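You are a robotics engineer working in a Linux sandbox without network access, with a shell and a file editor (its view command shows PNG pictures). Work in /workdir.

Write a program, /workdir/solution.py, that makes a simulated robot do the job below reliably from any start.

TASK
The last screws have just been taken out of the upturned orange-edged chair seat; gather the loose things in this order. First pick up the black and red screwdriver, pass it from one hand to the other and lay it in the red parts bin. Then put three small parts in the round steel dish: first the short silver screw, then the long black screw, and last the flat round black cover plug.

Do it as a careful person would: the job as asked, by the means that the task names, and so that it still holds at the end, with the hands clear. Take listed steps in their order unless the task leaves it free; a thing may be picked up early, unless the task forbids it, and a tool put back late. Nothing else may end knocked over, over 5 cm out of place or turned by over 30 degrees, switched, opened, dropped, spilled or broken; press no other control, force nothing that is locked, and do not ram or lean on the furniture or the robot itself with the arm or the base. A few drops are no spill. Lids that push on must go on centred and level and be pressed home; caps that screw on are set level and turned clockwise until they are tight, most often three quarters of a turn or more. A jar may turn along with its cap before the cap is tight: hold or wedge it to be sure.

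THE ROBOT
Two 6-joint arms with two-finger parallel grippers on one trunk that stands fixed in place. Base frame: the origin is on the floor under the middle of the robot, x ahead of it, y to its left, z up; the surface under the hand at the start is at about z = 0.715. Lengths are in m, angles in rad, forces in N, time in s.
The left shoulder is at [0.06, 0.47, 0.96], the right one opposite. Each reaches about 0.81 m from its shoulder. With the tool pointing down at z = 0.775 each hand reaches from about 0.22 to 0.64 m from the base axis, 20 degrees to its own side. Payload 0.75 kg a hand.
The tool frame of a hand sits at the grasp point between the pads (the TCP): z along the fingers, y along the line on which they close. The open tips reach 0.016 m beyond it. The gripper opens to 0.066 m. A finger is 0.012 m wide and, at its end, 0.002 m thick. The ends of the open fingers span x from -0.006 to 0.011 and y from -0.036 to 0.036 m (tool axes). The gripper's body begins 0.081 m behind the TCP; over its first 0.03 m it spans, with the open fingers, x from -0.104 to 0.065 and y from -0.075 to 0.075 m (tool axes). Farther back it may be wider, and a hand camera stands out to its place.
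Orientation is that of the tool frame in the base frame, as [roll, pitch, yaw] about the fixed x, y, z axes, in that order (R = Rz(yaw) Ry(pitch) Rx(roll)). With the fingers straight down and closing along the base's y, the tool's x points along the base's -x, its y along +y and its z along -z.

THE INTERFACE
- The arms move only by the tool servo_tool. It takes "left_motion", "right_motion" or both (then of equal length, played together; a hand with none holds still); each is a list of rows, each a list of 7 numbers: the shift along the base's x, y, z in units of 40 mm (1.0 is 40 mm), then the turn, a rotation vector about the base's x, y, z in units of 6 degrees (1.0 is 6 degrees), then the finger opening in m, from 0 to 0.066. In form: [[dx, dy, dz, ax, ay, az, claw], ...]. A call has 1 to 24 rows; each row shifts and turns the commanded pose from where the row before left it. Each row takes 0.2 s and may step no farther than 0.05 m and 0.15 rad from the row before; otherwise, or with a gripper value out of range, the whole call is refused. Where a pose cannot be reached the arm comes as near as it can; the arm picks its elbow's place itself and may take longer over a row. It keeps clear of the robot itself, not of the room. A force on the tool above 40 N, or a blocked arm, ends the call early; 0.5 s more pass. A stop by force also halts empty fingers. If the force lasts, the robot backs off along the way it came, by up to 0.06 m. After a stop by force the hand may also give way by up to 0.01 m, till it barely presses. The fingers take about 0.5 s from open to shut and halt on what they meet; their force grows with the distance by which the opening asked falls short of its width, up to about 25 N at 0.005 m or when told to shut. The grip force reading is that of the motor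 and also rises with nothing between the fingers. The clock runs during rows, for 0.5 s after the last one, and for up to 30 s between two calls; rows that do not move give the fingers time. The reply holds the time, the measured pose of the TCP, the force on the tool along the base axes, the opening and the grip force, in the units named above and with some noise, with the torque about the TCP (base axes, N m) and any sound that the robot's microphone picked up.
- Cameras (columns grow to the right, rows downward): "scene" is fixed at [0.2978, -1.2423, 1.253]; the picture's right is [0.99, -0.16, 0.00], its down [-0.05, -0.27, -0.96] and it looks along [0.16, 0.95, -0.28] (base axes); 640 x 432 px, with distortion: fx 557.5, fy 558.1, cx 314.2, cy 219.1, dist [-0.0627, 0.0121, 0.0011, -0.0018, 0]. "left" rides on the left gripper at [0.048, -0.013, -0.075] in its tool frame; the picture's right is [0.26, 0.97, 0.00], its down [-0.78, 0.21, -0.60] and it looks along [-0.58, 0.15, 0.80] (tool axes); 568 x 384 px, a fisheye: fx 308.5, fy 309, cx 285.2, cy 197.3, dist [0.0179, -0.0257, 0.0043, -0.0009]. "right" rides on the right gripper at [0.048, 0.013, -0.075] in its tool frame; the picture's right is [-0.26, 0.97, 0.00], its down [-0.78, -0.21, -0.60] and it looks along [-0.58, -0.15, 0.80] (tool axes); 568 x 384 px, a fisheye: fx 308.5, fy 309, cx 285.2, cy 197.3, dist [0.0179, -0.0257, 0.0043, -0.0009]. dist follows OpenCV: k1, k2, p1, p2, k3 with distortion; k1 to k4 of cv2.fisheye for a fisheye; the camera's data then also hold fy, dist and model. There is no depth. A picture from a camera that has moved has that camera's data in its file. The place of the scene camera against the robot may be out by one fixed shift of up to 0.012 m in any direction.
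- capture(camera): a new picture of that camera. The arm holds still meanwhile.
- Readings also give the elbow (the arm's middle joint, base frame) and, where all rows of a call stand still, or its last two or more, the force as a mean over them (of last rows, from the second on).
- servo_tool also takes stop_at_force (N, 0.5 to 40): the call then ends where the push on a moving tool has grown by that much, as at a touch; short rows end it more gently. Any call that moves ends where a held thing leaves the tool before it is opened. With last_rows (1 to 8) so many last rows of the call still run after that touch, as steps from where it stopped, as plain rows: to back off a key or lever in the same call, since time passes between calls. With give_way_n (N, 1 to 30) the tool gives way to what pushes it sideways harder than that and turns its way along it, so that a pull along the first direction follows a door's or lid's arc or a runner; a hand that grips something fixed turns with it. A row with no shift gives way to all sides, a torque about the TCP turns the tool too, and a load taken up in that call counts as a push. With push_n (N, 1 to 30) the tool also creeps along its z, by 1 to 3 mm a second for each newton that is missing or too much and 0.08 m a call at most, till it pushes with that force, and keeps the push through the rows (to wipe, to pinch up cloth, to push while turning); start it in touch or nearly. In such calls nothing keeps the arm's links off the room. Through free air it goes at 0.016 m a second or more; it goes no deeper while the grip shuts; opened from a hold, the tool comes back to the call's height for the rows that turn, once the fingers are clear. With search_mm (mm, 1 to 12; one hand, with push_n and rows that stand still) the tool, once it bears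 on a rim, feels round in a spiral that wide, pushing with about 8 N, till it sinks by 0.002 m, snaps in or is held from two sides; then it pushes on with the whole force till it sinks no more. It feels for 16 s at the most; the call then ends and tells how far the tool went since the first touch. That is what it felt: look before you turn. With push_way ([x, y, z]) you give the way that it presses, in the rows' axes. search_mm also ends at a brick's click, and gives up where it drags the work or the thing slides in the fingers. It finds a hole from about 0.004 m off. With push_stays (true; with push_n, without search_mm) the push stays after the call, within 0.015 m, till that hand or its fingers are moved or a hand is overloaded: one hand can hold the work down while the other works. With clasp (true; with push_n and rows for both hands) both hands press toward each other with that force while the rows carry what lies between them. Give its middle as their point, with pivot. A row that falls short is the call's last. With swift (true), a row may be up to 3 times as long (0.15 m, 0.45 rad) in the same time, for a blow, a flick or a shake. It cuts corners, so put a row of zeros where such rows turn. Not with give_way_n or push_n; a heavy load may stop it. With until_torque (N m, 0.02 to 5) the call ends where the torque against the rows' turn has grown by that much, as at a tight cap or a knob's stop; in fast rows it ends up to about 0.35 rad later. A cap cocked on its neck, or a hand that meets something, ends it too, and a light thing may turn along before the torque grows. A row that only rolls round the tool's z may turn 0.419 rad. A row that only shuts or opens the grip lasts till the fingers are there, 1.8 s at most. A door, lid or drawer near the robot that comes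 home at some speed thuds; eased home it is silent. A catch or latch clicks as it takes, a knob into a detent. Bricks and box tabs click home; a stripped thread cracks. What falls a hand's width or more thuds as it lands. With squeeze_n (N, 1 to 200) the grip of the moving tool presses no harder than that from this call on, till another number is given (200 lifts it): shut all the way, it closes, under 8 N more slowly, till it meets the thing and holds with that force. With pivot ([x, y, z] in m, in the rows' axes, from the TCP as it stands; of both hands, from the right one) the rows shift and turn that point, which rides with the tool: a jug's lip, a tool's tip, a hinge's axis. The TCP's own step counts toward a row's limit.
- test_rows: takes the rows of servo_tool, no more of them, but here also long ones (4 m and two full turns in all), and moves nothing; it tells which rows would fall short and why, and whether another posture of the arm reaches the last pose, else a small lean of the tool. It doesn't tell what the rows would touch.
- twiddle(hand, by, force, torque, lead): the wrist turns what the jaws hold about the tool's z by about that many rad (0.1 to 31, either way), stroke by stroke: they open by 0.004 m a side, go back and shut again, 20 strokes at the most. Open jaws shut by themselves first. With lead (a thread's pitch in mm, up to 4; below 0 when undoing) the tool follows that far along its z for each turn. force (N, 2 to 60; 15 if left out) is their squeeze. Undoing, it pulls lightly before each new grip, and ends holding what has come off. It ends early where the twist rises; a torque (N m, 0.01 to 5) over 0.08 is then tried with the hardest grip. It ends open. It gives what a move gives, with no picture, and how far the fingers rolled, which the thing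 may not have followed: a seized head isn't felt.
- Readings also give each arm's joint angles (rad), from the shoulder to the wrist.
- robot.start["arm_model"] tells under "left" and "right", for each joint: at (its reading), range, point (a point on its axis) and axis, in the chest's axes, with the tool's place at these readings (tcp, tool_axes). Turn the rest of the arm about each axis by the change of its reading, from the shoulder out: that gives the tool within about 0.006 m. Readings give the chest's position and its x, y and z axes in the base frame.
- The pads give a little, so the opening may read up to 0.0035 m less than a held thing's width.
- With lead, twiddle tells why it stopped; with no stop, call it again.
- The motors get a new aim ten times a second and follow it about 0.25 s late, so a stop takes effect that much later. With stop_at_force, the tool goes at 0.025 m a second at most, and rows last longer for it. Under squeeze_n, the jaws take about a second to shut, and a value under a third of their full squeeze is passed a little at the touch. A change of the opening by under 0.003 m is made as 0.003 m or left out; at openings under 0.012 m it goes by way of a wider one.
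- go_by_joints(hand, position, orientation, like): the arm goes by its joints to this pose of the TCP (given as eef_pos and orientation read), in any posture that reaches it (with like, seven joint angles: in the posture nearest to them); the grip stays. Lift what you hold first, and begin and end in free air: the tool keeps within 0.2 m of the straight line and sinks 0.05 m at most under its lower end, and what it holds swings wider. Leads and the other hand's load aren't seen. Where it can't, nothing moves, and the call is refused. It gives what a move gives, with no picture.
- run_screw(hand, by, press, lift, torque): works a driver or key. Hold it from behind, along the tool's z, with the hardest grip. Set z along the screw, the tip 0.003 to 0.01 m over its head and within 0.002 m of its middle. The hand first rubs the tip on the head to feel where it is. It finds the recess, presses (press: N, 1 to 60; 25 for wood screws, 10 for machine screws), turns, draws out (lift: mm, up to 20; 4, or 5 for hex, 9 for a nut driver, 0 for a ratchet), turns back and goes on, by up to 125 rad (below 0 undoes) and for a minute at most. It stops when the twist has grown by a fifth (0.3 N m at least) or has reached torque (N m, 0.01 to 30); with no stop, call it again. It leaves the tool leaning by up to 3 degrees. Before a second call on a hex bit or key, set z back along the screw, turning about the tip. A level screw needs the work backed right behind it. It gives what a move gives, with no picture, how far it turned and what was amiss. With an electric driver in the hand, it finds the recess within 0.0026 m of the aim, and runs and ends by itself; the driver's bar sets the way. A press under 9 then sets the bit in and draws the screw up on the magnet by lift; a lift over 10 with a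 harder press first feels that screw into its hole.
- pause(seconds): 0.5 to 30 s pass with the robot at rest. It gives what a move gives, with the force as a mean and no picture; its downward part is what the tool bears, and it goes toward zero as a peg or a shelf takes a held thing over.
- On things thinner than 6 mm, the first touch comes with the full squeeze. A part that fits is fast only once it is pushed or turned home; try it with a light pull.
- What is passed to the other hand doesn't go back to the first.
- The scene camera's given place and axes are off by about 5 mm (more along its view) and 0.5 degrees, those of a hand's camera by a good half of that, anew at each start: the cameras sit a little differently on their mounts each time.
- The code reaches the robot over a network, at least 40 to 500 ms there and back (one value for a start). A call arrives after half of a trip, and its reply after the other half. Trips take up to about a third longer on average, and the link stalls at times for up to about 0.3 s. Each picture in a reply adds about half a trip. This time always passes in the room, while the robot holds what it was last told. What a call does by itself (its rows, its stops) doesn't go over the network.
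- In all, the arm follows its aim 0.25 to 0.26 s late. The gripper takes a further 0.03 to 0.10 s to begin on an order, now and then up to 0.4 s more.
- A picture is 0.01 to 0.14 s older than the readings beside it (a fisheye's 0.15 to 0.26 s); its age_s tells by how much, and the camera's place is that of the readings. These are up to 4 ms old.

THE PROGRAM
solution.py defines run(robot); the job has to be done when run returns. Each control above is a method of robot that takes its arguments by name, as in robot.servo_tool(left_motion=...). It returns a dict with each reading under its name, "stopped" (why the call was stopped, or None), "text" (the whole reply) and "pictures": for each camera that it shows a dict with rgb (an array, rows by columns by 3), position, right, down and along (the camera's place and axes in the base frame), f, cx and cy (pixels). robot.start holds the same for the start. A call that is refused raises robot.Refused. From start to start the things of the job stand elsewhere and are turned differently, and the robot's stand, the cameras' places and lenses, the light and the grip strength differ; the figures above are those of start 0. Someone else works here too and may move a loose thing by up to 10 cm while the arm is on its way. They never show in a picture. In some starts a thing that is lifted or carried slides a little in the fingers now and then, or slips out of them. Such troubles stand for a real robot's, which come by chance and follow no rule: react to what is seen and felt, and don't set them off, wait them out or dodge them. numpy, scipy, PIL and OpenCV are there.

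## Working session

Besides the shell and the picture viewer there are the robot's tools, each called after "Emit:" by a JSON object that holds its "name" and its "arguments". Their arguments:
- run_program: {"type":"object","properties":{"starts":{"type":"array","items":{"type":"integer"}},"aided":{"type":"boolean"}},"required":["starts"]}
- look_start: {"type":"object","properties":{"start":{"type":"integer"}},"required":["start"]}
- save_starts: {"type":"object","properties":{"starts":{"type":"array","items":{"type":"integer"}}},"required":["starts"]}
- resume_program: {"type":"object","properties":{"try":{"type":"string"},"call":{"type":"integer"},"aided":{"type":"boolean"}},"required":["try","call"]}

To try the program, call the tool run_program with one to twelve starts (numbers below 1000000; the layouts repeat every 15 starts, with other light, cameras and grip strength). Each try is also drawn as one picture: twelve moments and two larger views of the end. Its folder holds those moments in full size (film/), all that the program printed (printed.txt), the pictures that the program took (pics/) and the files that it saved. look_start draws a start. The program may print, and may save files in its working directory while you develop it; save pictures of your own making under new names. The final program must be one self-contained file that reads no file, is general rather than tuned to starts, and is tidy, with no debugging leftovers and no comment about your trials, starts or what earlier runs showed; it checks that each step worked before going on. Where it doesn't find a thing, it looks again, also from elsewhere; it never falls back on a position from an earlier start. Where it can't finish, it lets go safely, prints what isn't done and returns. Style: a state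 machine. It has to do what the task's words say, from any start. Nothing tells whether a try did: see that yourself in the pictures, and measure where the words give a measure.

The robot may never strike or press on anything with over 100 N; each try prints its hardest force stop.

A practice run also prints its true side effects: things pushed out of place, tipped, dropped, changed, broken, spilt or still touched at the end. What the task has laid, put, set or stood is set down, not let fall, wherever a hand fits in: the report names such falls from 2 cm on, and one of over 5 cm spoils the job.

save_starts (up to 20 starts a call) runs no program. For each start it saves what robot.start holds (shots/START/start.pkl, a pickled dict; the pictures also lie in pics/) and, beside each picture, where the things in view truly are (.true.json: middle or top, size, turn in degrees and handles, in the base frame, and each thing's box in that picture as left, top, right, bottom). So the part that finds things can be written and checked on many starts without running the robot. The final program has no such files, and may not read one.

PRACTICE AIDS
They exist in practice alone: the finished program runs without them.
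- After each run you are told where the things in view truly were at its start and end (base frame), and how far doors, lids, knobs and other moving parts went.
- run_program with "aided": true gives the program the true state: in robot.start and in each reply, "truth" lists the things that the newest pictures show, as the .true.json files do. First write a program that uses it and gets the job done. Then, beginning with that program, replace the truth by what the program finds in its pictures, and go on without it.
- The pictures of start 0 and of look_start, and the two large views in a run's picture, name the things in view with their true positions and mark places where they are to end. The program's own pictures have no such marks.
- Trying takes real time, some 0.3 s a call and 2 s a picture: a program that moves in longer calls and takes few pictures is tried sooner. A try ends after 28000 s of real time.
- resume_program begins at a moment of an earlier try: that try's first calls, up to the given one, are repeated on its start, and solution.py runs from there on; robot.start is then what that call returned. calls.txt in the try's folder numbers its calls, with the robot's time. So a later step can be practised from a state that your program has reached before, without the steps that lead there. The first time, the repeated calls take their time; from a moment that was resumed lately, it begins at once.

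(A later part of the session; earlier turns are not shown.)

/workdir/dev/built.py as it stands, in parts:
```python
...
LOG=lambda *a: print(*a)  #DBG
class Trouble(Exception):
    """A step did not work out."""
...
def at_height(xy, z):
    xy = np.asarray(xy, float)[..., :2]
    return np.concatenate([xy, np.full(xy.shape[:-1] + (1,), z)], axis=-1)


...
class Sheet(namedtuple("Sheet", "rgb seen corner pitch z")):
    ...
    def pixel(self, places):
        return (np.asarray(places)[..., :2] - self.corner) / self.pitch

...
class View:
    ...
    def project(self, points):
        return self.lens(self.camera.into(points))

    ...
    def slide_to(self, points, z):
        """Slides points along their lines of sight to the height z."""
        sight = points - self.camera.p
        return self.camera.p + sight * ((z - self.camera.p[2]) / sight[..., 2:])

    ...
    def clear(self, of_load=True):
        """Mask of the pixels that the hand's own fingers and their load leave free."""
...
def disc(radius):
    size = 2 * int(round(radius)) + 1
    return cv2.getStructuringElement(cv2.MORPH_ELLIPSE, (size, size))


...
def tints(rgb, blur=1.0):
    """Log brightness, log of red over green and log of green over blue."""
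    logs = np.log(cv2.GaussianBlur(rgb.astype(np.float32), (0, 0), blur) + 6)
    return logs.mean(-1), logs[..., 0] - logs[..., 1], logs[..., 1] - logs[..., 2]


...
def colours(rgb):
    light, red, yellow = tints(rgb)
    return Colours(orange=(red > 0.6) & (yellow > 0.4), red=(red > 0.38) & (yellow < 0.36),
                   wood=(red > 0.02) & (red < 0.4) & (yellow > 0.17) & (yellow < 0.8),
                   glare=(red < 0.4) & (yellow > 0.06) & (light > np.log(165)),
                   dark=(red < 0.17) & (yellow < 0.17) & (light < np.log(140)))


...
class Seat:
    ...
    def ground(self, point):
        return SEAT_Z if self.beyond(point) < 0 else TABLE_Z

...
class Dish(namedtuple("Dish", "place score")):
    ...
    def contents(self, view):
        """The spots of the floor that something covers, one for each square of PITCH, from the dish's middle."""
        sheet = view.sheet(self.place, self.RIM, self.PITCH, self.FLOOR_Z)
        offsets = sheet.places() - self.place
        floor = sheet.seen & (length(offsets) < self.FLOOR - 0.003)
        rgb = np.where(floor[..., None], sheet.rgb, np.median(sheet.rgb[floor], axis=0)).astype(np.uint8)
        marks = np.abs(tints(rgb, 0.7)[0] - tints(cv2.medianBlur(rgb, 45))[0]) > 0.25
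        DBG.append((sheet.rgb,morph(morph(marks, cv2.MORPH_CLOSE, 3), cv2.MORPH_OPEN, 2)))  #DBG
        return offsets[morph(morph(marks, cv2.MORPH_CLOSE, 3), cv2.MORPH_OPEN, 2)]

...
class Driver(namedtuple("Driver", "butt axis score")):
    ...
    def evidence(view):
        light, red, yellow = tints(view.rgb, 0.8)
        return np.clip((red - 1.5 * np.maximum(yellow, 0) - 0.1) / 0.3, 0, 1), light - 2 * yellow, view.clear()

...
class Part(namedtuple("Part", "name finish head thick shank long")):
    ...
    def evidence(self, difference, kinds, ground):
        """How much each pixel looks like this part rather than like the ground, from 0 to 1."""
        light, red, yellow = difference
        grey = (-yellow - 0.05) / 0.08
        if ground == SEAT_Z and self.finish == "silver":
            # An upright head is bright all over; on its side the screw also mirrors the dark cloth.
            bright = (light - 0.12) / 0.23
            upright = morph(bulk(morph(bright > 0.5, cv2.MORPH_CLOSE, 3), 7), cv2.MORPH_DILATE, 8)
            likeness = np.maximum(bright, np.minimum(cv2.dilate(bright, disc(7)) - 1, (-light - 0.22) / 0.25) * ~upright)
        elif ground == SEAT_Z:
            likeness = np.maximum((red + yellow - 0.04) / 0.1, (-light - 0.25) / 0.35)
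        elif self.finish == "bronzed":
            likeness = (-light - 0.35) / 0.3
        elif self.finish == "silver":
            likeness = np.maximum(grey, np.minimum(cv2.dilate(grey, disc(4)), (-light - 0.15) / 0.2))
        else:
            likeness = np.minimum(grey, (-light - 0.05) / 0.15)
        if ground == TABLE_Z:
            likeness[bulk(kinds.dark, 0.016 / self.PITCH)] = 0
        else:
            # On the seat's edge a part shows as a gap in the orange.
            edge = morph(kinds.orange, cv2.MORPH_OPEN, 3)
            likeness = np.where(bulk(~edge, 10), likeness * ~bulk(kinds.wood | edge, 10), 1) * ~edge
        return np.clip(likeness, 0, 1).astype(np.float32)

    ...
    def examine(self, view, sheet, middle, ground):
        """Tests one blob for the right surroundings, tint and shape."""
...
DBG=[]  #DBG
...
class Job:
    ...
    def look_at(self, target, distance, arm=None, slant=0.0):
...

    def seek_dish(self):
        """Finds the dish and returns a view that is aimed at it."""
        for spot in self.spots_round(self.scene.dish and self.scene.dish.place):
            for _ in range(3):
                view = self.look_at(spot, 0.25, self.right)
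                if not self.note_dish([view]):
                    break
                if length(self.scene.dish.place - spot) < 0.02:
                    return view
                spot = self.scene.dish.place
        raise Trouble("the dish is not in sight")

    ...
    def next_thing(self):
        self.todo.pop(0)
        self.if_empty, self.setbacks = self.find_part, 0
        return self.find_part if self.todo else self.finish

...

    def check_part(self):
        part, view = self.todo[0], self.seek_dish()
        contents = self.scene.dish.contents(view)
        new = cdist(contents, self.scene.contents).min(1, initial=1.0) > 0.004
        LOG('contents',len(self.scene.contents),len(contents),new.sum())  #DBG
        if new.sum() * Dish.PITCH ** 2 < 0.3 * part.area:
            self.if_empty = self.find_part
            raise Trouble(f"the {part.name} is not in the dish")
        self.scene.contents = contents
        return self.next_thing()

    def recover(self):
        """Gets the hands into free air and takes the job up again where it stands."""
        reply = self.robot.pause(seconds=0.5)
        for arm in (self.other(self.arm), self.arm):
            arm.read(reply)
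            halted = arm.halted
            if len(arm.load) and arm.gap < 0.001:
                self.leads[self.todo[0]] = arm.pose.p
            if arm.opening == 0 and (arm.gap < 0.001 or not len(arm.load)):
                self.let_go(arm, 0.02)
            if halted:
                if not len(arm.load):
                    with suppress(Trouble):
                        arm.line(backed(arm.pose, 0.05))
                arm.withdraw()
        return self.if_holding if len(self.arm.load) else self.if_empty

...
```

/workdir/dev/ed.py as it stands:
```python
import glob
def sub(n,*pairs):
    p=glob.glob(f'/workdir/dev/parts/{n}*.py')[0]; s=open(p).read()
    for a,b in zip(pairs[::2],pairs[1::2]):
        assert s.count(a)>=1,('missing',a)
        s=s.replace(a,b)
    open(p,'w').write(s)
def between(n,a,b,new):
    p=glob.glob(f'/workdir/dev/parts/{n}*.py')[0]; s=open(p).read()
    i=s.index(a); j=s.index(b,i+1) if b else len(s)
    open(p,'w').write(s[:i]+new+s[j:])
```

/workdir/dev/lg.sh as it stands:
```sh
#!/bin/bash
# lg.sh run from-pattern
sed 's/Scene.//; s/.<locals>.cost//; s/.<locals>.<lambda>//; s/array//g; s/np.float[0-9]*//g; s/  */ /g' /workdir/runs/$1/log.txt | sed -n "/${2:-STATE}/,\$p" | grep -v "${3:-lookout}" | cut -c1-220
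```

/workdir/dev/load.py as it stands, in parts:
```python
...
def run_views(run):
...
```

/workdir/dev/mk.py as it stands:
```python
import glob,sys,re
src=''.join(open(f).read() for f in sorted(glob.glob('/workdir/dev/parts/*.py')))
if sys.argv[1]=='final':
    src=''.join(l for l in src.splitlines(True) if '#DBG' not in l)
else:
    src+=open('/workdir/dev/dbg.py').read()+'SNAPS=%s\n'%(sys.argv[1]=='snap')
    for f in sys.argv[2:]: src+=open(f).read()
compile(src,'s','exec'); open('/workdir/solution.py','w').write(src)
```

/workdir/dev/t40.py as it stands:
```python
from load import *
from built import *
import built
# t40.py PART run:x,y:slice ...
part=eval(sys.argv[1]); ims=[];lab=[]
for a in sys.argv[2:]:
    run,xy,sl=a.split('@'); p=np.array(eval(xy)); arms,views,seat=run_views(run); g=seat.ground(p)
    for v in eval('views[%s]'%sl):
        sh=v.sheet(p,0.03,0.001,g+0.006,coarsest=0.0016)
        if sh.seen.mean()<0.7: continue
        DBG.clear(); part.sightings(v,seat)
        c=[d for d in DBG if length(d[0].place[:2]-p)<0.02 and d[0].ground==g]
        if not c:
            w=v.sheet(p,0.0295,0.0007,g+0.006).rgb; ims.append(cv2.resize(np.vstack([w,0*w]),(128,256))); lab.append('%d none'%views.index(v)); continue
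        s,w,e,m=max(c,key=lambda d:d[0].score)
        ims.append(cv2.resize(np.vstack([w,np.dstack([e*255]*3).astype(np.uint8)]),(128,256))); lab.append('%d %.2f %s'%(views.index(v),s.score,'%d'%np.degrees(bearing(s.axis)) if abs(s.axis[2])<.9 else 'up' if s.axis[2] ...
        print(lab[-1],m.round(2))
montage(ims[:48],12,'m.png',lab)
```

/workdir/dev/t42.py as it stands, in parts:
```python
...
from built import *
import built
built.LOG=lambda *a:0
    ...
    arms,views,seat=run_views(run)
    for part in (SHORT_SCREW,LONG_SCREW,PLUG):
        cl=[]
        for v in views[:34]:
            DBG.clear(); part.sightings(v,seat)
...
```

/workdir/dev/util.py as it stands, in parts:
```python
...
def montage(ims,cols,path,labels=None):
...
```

View /workdir/dev/m.png

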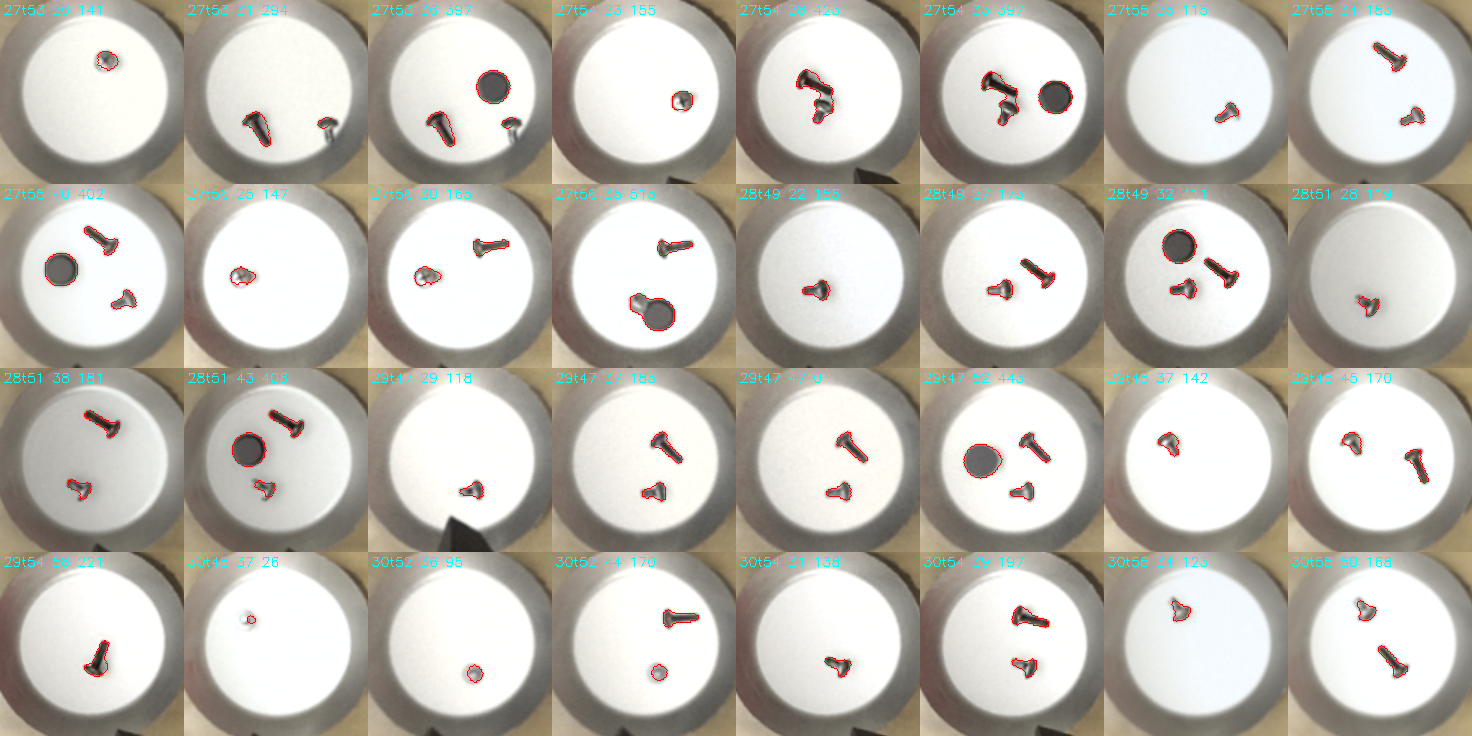

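```bash
cd /workdir/dev && export OMP_NUM_THREADS=1 && python - <<'E'
from ed import *
sub('40','tints(cv2.medianBlur(rgb, 45))[0]) > 0.25','tints(cv2.medianBlur(rgb, 45))[0]) > 0.13')
sub('60','''    def seek_dish(self):''','''    def seek_dish(self, slant=0.0):''','view = self.look_at(spot, 0.25, self.right)','view = self.look_at(spot, 0.25, self.right, slant)')
between('60','    def check_part(self):','    def recover(self):','''    def check_part(self):
        part = self.todo[0]
        for slant in (0.0, 0.35, -0.35):
            view = self.seek_dish(slant)
            contents = self.scene.dish.contents(view)
            new = cdist(contents, self.scene.contents).min(1, initial=1.0) > 0.004
            LOG('contents',len(self.scene.contents),len(contents),new.sum())  #DBG
            if new.sum() * Dish.PITCH ** 2 > 0.3 * part.area:
                self.scene.contents = contents
                return self.next_thing()
        self.if_empty = self.find_part
        raise Trouble(f"the {part.name} is not in the dish")

''')
E
python t43.py -48:
```

```text
53
```

View /workdir/dev/m.png

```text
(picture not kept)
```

```bash
cd /workdir/dev && ./lg.sh 030_start54 hand_over | head -40; echo; ./lg.sh 030_start52 hand_over | head -30; echo;  ./lg.sh 030_start55 "shut to 0" 'lookout\|sight \[\]' | head -70
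```

```text
[46 134] STATE hand_over
[46 134] cheapest neck_grip -0.1 [ 3.14 0.091 0.008 0.196 0.197 0.085 0. -0.099] 8176
[46 134] cheapest meeting 1.06 [ 0.515 0.005 0.882 0.011 0.11 -0.03 2.462] 4508
[46 134] meet a.joints [0.55 0.93 1.17 1.39 1.28 2.7 ] [ 0.56 0.88 1.2 1.52 0.86 -0.47]
[52 181] seen_again [ 1.5038 -7.6422 26.8309] [0.5643 0.2151]
[52 181] TROUBLE the right camera does not see the screwdriver in the left hand
[52 181] STATE recover
[53 183] STATE hand_over
[53 183] cheapest neck_grip -0.09 [ 0.196 0.09 0.01 0.196 0.052 0.119 0. -0.116] 8176
[53 183] cheapest meeting 1.05 [ 0.466 0.034 0.875 3.358 -0.012 -0.018 -2.496] 5978
[53 183] meet a.joints [ 0.62 0.7 1.66 2.69 0.52 -1.38] [ 0.64 0.86 1.33 1.72 0.86 -0.62]
[61 239] seen_again [-0.1693 4.7193 10.7955] [0.7094 0.4987]
[62 243] approach 0.03 [ 0.5 0.2 -2.1]
[63 245] approach 0.01 [1.1 0.6 0.6]
[64 247] approach 0.0 [-0.6 -0.2 -0.6]
[65 251] gap right 0.0229
[67 256] STATE lay_driver
[68 256] bin change 0
[73 272] bin agree 1.0
[73 272] bin (([ 0.5981, -0.3683, 0.715 ]), 163, 1)
[75 275] bin agree 0.966
[75 275] bin (([ 0.5994, -0.3685, 0.715 ]), 163, 2)
[77 279] bin agree 0.992
[77 279] bin (([ 0.5994, -0.3696, 0.715 ]), 163, 3)
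[77 279] cheapest plan_laying -0.09 [ 0.063 0.003 0.196 0.195 0.082 0. -0.133] 7154
[79 314] bin change 0
[79 314] rest [ 0.6185 -0.3611 0.7602] [84.492 14.7274]
[80 314] sag [-0.0098 0.0226 -0.0001]
[82 318] sag [-0.1824 -0.0424 -0. ]
[84 325] arc err [-0.8764 -0.3932 -1.9304] 9
[85 326] arc err [-0.571 0.3737 -0.3136] 1
[87 332] STATE check_driver
[89 338] bin agree 0.999
[89 338] bin (([ 0.6001, -0.3693, 0.715 ]), 163, 4)
[89 338] handle area 1864
[89 338] STATE find_part
[91 344] sight [(([0.4518, 0.0069, 0.797 ]), ([0., 0., 1.]), (0.85))]
[93 347] sight [(([0.4501, 0.009 , 0.797 ]), ([0., 0., 1.]), (0.88))]
[93 347] joined [0.4475 0.0039 0.809 ] [-0. -0. -1.] 0.8363546351293023
[93 347] STATE pick_part

[36 105] STATE hand_over
[36 105] cheapest neck_grip 0.01 [0.052 1.026 0.011 0.156 0.053 0.021 0. 0.214] 8176
[36 105] cheapest meeting 0.48 [ 0.44 0.102 0.86 2.972 0.001 -0.042 -2.187] 4018
[36 105] meet a.joints [ 0.44 0.72 1.52 1.47 0.81 -0.61] [ 0.85 0.87 1.27 1.75 0.46 -0.47]
[37 138] !! stopped in row 8 (left hand): the held thing left the tool; the commanded pose is now the measured one ["left joints allow a turn about the tool's z of: [3.491, -2.443]", 'stopped in row 8 (left hand): the he
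[37 138] TROUBLE the left arm stopped short (stopped in row 8 (left hand): the held thing left the tool; the commanded pose is now the measured one)
[37 138] STATE recover
[41 148] STATE find_containers
[41 148] STATE find_driver
[43 151] STATE pick_driver
[43 151] cheapest pinch 0.11 [0.372 0.321] 420
[45 156] still there [0.6994 0. ]
[46 160] approach 0.03 [-1.9 -0.9 -1.9]
[47 162] approach 0.01 [-1.2 -1.5 0.2]
[48 164] approach 0.0 [ 1.5 0.1 -0.6]
[49 173] gap left 0.0297
[49 173] STATE hand_over
[49 173] cheapest neck_grip 0.0 [0.044 1.002 0.008 0.156 0.04 0.02 0. 0.206] 8176
[49 173] cheapest meeting 0.54 [ 0.439 0.103 0.862 2.989 -0.014 -0.018 -2.152] 4312
[49 173] meet a.joints [ 0.44 0.72 1.52 1.48 0.81 -0.61] [ 0.85 0.87 1.24 1.57 0.46 -0.32]
[54 219] seen_again [ 1.4086 4.7244 40.2002] [0.9016 0.4181]
[55 224] approach 0.03 [ 0.1 0.5 -2.1]
[56 226] approach 0.01 [0.5 0.9 0.1]
[57 228] approach 0.0 [ 1.9 -0.3 -0.7]
[58 230] approach + [ 0.5 0.2 -1.1]
[59 233] gap right 0.0224
[61 240] STATE lay_driver
[62 240] bin change 0
[66 252] bin agree 1.007
[66 252] bin (([ 0.6266, -0.2299, 0.715 ]), -127, 1)

[243 638] TROUBLE the right fingers shut to 0 mm, which is no proper hold
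[243 638] STATE recover
[244 639] STATE find_part
[246 643] sight [(([ 0.2208, -0.0891, 0.7162]), ([0., 0., 1.]), (0.96))]
[248 646] sight [(([ 0.1836, -0.1044, 0.7228]), ([-0., -0., -1.]), (0.71))]
[252 656] sight [(([ 0.181 , -0.113 , 0.7228]), ([-0., -0., -1.]), (0.72))]
[254 659] sight [(([ 0.2205, -0.0891, 0.7162]), ([0., 0., 1.]), (0.96))]
[256 663] sight [(([ 0.1836, -0.1042, 0.7228]), ([-0., -0., -1.]), (0.71))]
[260 672] sight [(([ 0.1834, -0.1162, 0.7228]), ([-0., -0., -1.]), (0.69))]
[308 807] TROUBLE the cover plug is not in sight
[308 807] STATE recover
[309 809] STATE find_part
[312 816] sight [(([ 0.2202, -0.089 , 0.7162]), ([0., 0., 1.]), (0.97))]
[314 820] sight [(([ 0.1819, -0.1037, 0.7228]), ([-0., -0., -1.]), (0.72))]
[318 829] sight [(([ 0.1837, -0.1115, 0.7228]), ([-0., -0., -1.]), (0.67))]
[367 966] TROUBLE the cover plug is not in sight
[367 966] STATE recover
[368 969] STATE find_part
[372 979] sight [(([ 0.2198, -0.0891, 0.7162]), ([0., 0., 1.]), (0.96))]
[374 983] sight [(([ 0.1823, -0.1016, 0.7228]), ([-0., -0., -1.]), (0.72))]
[380 998] sight [(([ 0.2201, -0.0889, 0.7162]), ([0., 0., 1.]), (0.95))]
[382 1002] sight [(([ 0.1821, -0.104 , 0.7228]), ([-0., -0., -1.]), (0.72))]
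[386 1012] sight [(([ 0.1816, -0.1098, 0.7228]), ([-0., -0., -1.]), (0.73))]
[403 1062] sight [(([0.18 , 0.2554, 0.7228]), ([-0., -0., -1.]), (0.73))]
[428 1140] sight [(([ 0.488 , -0.5485, 0.7228]), ([-0., -0., -1.]), (0.66))]
[434 1159] TROUBLE the cover plug is not in sight
[434 1159] STATE recover
[435 1162] STATE find_part
[438 1170] sight [(([ 0.2205, -0.089 , 0.7162]), ([0., 0., 1.]), (0.96))]
[440 1174] sight [(([ 0.1821, -0.107 , 0.7228]), ([-0., -0., -1.]), (0.73))]
[444 1185] sight [(([ 0.181 , -0.1095, 0.7228]), ([-0., -0., -1.]), (0.72))]
[452 1205] sight [(([ 0.22 , -0.089 , 0.7162]), ([0., 0., 1.]), (0.93))]
[454 1210] sight [(([ 0.2205, -0.0891, 0.7162]), ([0., 0., 1.]), (0.96))]
[454 1210] joined [ 0.2203 -0.089 0.7162] [0. 0. 1.] 0.937873211737892
[454 1210] STATE pick_part
[454 1210] cheapest pinch 0.16 [-0.566 -0.374] 644
[456 1216] shift [0.1444 0.37 0. ] 1
[457 1220] approach 0.03 [ 1.2 -1.7 -0. ]
[458 1222] approach 0.01 [-0.6 -0.2 -0.2]
[459 1224] approach 0.0 [-1.6 -0.1 -0.7]
[460 1227] gap right 0.0205
[462 1231] approach 0.03 [-3.2 -2.8 -7.6]
[463 1233] approach 0.01 [2.6 1.3 1.9]
[464 1235] approach 0.0 [1.7 2.3 6. ]
[465 1236] approach + [-0.4 0.3 1. ]
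[466 1239] gap right 0.0148
[468 1244] DROP ('cover plug', 0.715)
[470 1248] TROUBLE the right hand has lost what it held
[470 1248] STATE recover
[472 1252] STATE find_part
[474 1257] sight [(([ 0.2157, -0.0333, 0.7162]), ([0., 0., 1.]), (0.99))]
[478 1266] sight [(([ 0.216 , -0.0338, 0.7228]), ([-0., -0., -1.]), (0.99))]
[478 1266] joined [ 0.2156 -0.034 0.7228] [-0. -0. -1.] 0.9740953792648999
[478 1266] STATE pick_part
[478 1266] cheapest pinch 0.2 [-0.903 -0.398] 560
[480 1271] shift [0.0146 0.8322 0. ] 1
[481 1275] approach 0.03 [ 1.7 -0.7 0.4]
[482 1277] approach 0.01 [-0.5 0.1 0.4]
[483 1279] approach 0.0 [-1.3 -0.6 -0.9]
[484 1281] gap right 0.0205
[486 1286] DROP ('cover plug', 0.715)
[487 1287] !! None ["right joints allow a turn about the tool's z of: [2.443, -3.491]", 'heard: thud'] [4.1, 5.4, -1.1]
[488 1289] TROUBLE the right hand has lost what it held
[488 1289] STATE recover
[490 1293] STATE find_part
[538 1441] sight [(([ 0.7107, -0.5548, 0.7162]), ([0., 0., 1.]), (0.72))]
[543 1456] TROUBLE the cover plug is not in sight
[543 1456] STATE give_up
[544 1459] STATE finish
[545 1463] END cpu 378 [([ 11.7, 2.3, 0.3, -32.7, -6.3, 79.8, -0.2, 0.9, 0.1, 2.8, 2.8, -2. , -3. ]), ([ -2.4, -0.4, 5.2, 8.2, -9.7, -28.7, 0.2, -0.9, 0.9, 0.8, -1.3, -0.9, -4.1])]
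```

```bash
cd /workdir/dev && export OMP_NUM_THREADS=1 && python - <<'E'
from ed import *
sub('40','''        marks = np.abs(tints(rgb, 0.7)[0] - tints(cv2.medianBlur(rgb, 45))[0]) > 0.13
''','''        contrast = tints(rgb, 0.7)[0] - tints(cv2.medianBlur(rgb, 45))[0]
        marks = (contrast < -0.13) | (contrast > 0.3)
''')
E
cat > t44.py <<'E'
from load import *
from built import *
run,xy,sl=sys.argv[1].split('@'); arms,views,seat=run_views(run); p=np.array(eval(xy)); p=at_height(p,seat.ground(p)); ims=[];lab=[]
for v in eval('views[%s]'%sl):
    im=v.rgb.copy(); cs,_=cv2.findContours(v.clear(),0,1); cv2.drawContours(im,cs,-1,(0,0,255),1); cv2.circle(im,tuple(int(x) for x in v.project(p)),25,(0,255,0),1); ims.append(cv2.resize(im,None,fx=.67,fy=.67)); lab.append(str(views.index(v))+' '+str(v.camera.p.round(2)))
montage(ims,4,'m.png',lab)
E
python t44.py 030_start55@0.2208,-0.089@54:62
```

```text
(no output)
```

View /workdir/dev/m.png

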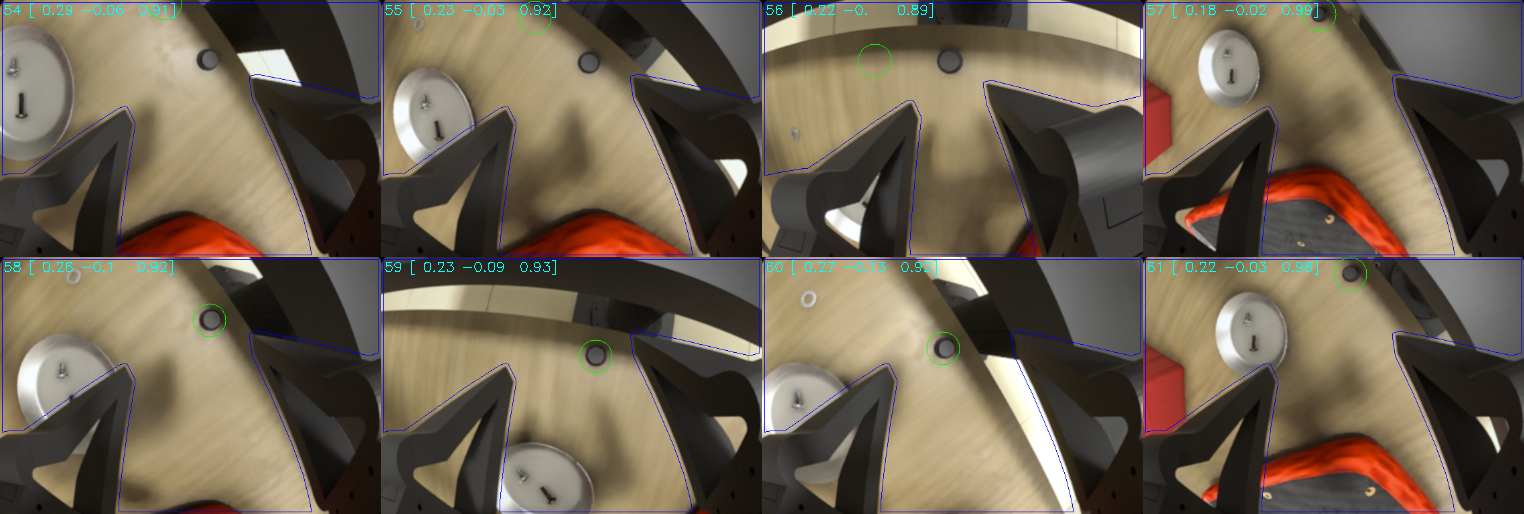

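```bash
cd /workdir/dev && export OMP_NUM_THREADS=1 && cat > t45.py <<'E'
from load import *
from built import *
part=eval(sys.argv[1]); ims=[];lab=[]
for a in sys.argv[2:]:
  run,xy,sl=a.split('@'); arms,views,seat=run_views(run); p=np.array(eval(xy)); ground=seat.ground(p)
  for v in eval('views[%s]'%sl):
    sheet = v.sheet(p, 0.06, 0.0007, ground + 0.006, coarsest=0.002)
    small = cv2.medianBlur(cv2.resize(sheet.rgb, None, fx=0.25, fy=0.25, interpolation=cv2.INTER_AREA), 21)
    difference = np.subtract(tints(sheet.rgb, 0.7), tints(cv2.resize(small, sheet.seen.shape))); k=colours(sheet.rgb)
    e=part.evidence(difference,k,ground)
    DBG.clear(); part.examine(v,sheet,sheet.pixel(v.slide_to(at_height(p,ground+0.004),sheet.z)),ground)
    ims.append(np.vstack([sheet.rgb,np.dstack([e*255]*3).astype(np.uint8),(np.dstack([k.wood,k.glare,k.dark])*255).astype(np.uint8)])); lab.append('%d %s'%(views.index(v),DBG and round(DBG[-1][0].score,2))); print(lab[-1],DBG and DBG[-1][3])
montage(ims,8,'m.png',lab)
E
python t45.py PLUG 030_start55@0.2208,-0.089@57:65
```

```text
57 0.97 [-0.7322 -0.044  -0.2268]
58 0.96 [-0.4951 -0.0532 -0.1732]
59 0.96 [-0.5748 -0.0539 -0.195 ]
60 0.97 [-0.5276 -0.0516 -0.1723]
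61 0.96 [-0.6448 -0.0505 -0.2088]
62 0.95 [-0.5028 -0.0543 -0.173 ]
63 0.96 [-0.5659 -0.0558 -0.1904]
64 0.97 [-0.4971 -0.0527 -0.1775]
```

View /workdir/dev/m.png

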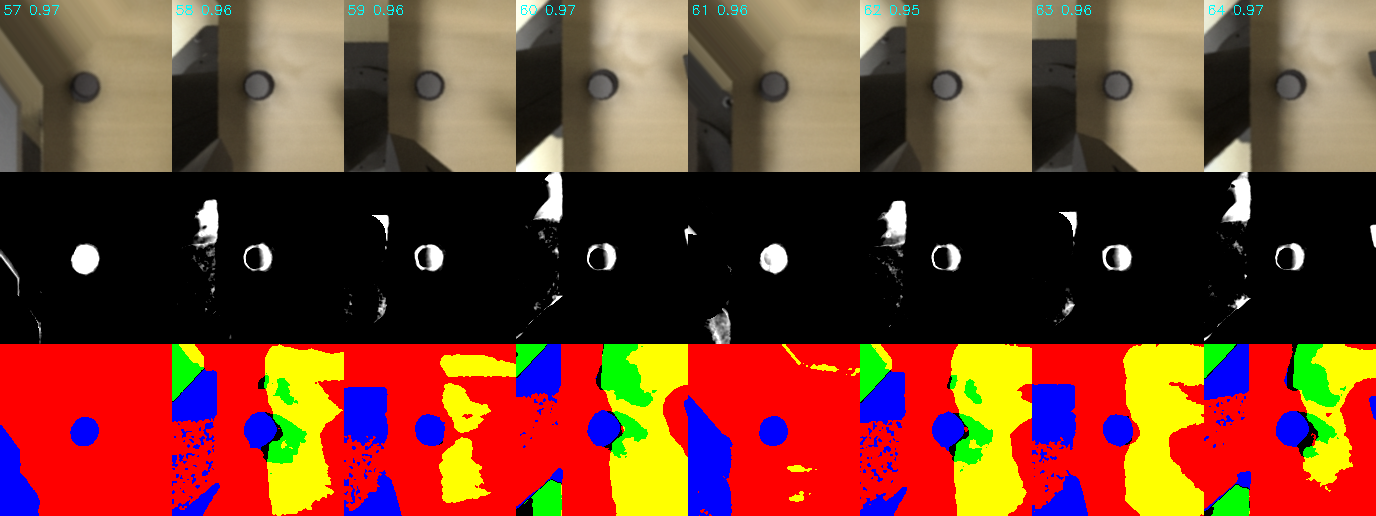

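```bash
cd /workdir/dev && export OMP_NUM_THREADS=1 && python - <<'E'
from ed import *
sub('40','''            likeness = np.minimum(grey, (-light - 0.05) / 0.15)
''','''            # Within its dark rim the plug may shine.
            likeness = np.minimum(grey, (cv2.morphologyEx(-light, cv2.MORPH_CLOSE, disc(12)) - 0.05) / 0.15)
''')
E
python t45.py PLUG 030_start55@0.2208,-0.089@57:65; sed -i 's/for part in (SHORT_SCREW,LONG_SCREW,PLUG)/for part in eval(os.environ.get("P","SHORT_SCREW,LONG_SCREW,PLUG"))/; s/^import built$/import built,os/; s/views\[:34\]/views[:48]/' t42.py; export P=PLUG,; (python t42.py m3.png 027_start4{5,6,7,8} 027_start50 028_start49 > a.txt &  python t42.py m2.png 027_start5{1,2,3,4,5,6} > b.txt; wait); cat a.txt b.txt
```

```text
57 0.97 [-0.7322 -0.044  -0.2268]
58 0.96 [-0.4936 -0.0532 -0.1731]
59 0.96 [-0.5746 -0.0539 -0.1949]
60 0.97 [-0.5273 -0.0516 -0.1723]
61 0.96 [-0.6448 -0.0505 -0.2088]
62 0.95 [-0.5017 -0.0543 -0.173 ]
63 0.96 [-0.5657 -0.0558 -0.1904]
64 0.97 [-0.495  -0.0528 -0.1776]
027_start45 cover (0.32,-0.03)T 0.98/0.98 n11 | (0.31,-0.23)T 0.74 n1 | (0.28,-0.05)T 0.83 n1
027_start46 cover (0.52,-0.46)T 0.69/0.69 n2 | (0.24,0.01)T 0.99/0.99 n7 | (0.75,-0.46)T 0.73/0.72 n2 | (0.36,-0.16)T 0.77 n1
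027_start47 cover (0.29,-0.21)T 0.72 n1 | (0.26,-0.03)T 0.98/0.96 n7 | (0.17,-0.07)T 0.80 n1
027_start48 cover (0.34,-0.06)T 0.99/0.99 n17 | (0.23,0.01)T 0.75 n1 | (0.45,-0.13)T 0.75/0.74 n2
027_start50 cover (0.54,0.39)T 0.69 n1 | (0.28,-0.02)T 0.98/0.95 n4 | (0.71,-0.61)T 0.69/0.68 n2 | (0.18,0.01)T 0.79 n1
028_start49 cover (0.49,-0.60)T 0.74 n1 | (0.18,-0.19)T 0.69 n1 | (0.26,-0.05)T 0.99/0.95 n6
027_start51 cover (0.53,-0.56)T 0.70 n1 | (0.31,-0.10)T 0.99/0.97 n6 | (0.46,-0.11)T 0.69 n1 | (0.76,-0.56)T 0.74 n1 | (0.23,-0.08)T 0.77 n1
027_start52 cover (0.43,-0.14)T 0.71 n1 | (0.23,0.14)T 0.75 n1 | (0.32,-0.15)T 0.69 n1 | (0.25,-0.04)T 0.99/0.99 n5 | (0.40,-0.08)T 0.78 n1
027_start53 cover (0.54,-0.56)T 0.69 n1 | (0.33,-0.22)T 0.98/0.94 n6 | (0.46,-0.15)T 0.76 n1 | (0.23,-0.19)T 0.90 n1 | (0.42,-0.15)T 0.73 n1
027_start54 cover (0.28,-0.25)T 0.99/0.97 n5 | (0.23,0.14)T 0.79 n1 | (0.54,-0.55)T 0.69 n1
027_start55 cover (0.71,-0.55)T 0.68 n1 | (0.22,-0.02)T 0.99/0.99 n8 | (0.18,-0.05)T 0.88 n1 | (0.18,0.02)T 0.77 n1
027_start56 cover (0.54,-0.55)T 0.67 n1 | (0.26,-0.15)T 0.98/0.95 n4
```

View /workdir/dev/m.png

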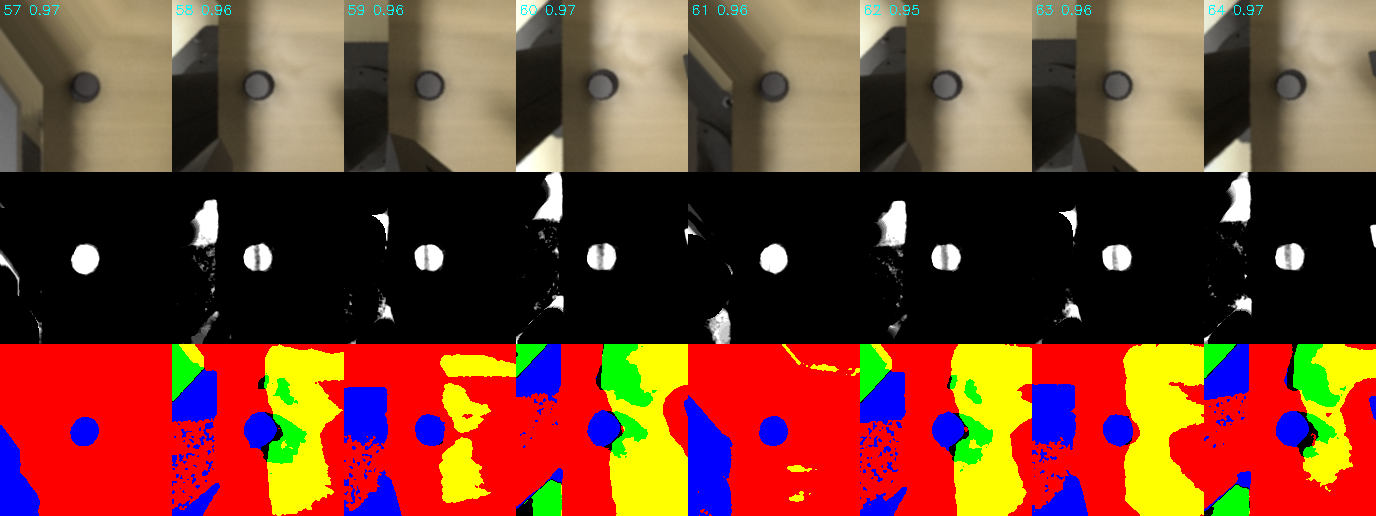

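```bash
cd /workdir/dev && export OMP_NUM_THREADS=1 && python t40.py PLUG 030_start55@0.2208,-0.089@57:65 && python mk.py log
```

```text
57 0.97 up [-0.72 -0.04 -0.23]
58 0.96 up [-0.47 -0.05 -0.17]
59 0.96 up [-0.55 -0.05 -0.2 ]
60 0.97 up [-0.51 -0.05 -0.17]
61 0.96 up [-0.64 -0.05 -0.21]
62 0.96 up [-0.49 -0.05 -0.17]
63 0.96 up [-0.54 -0.06 -0.19]
64 0.97 up [-0.47 -0.05 -0.18]
```

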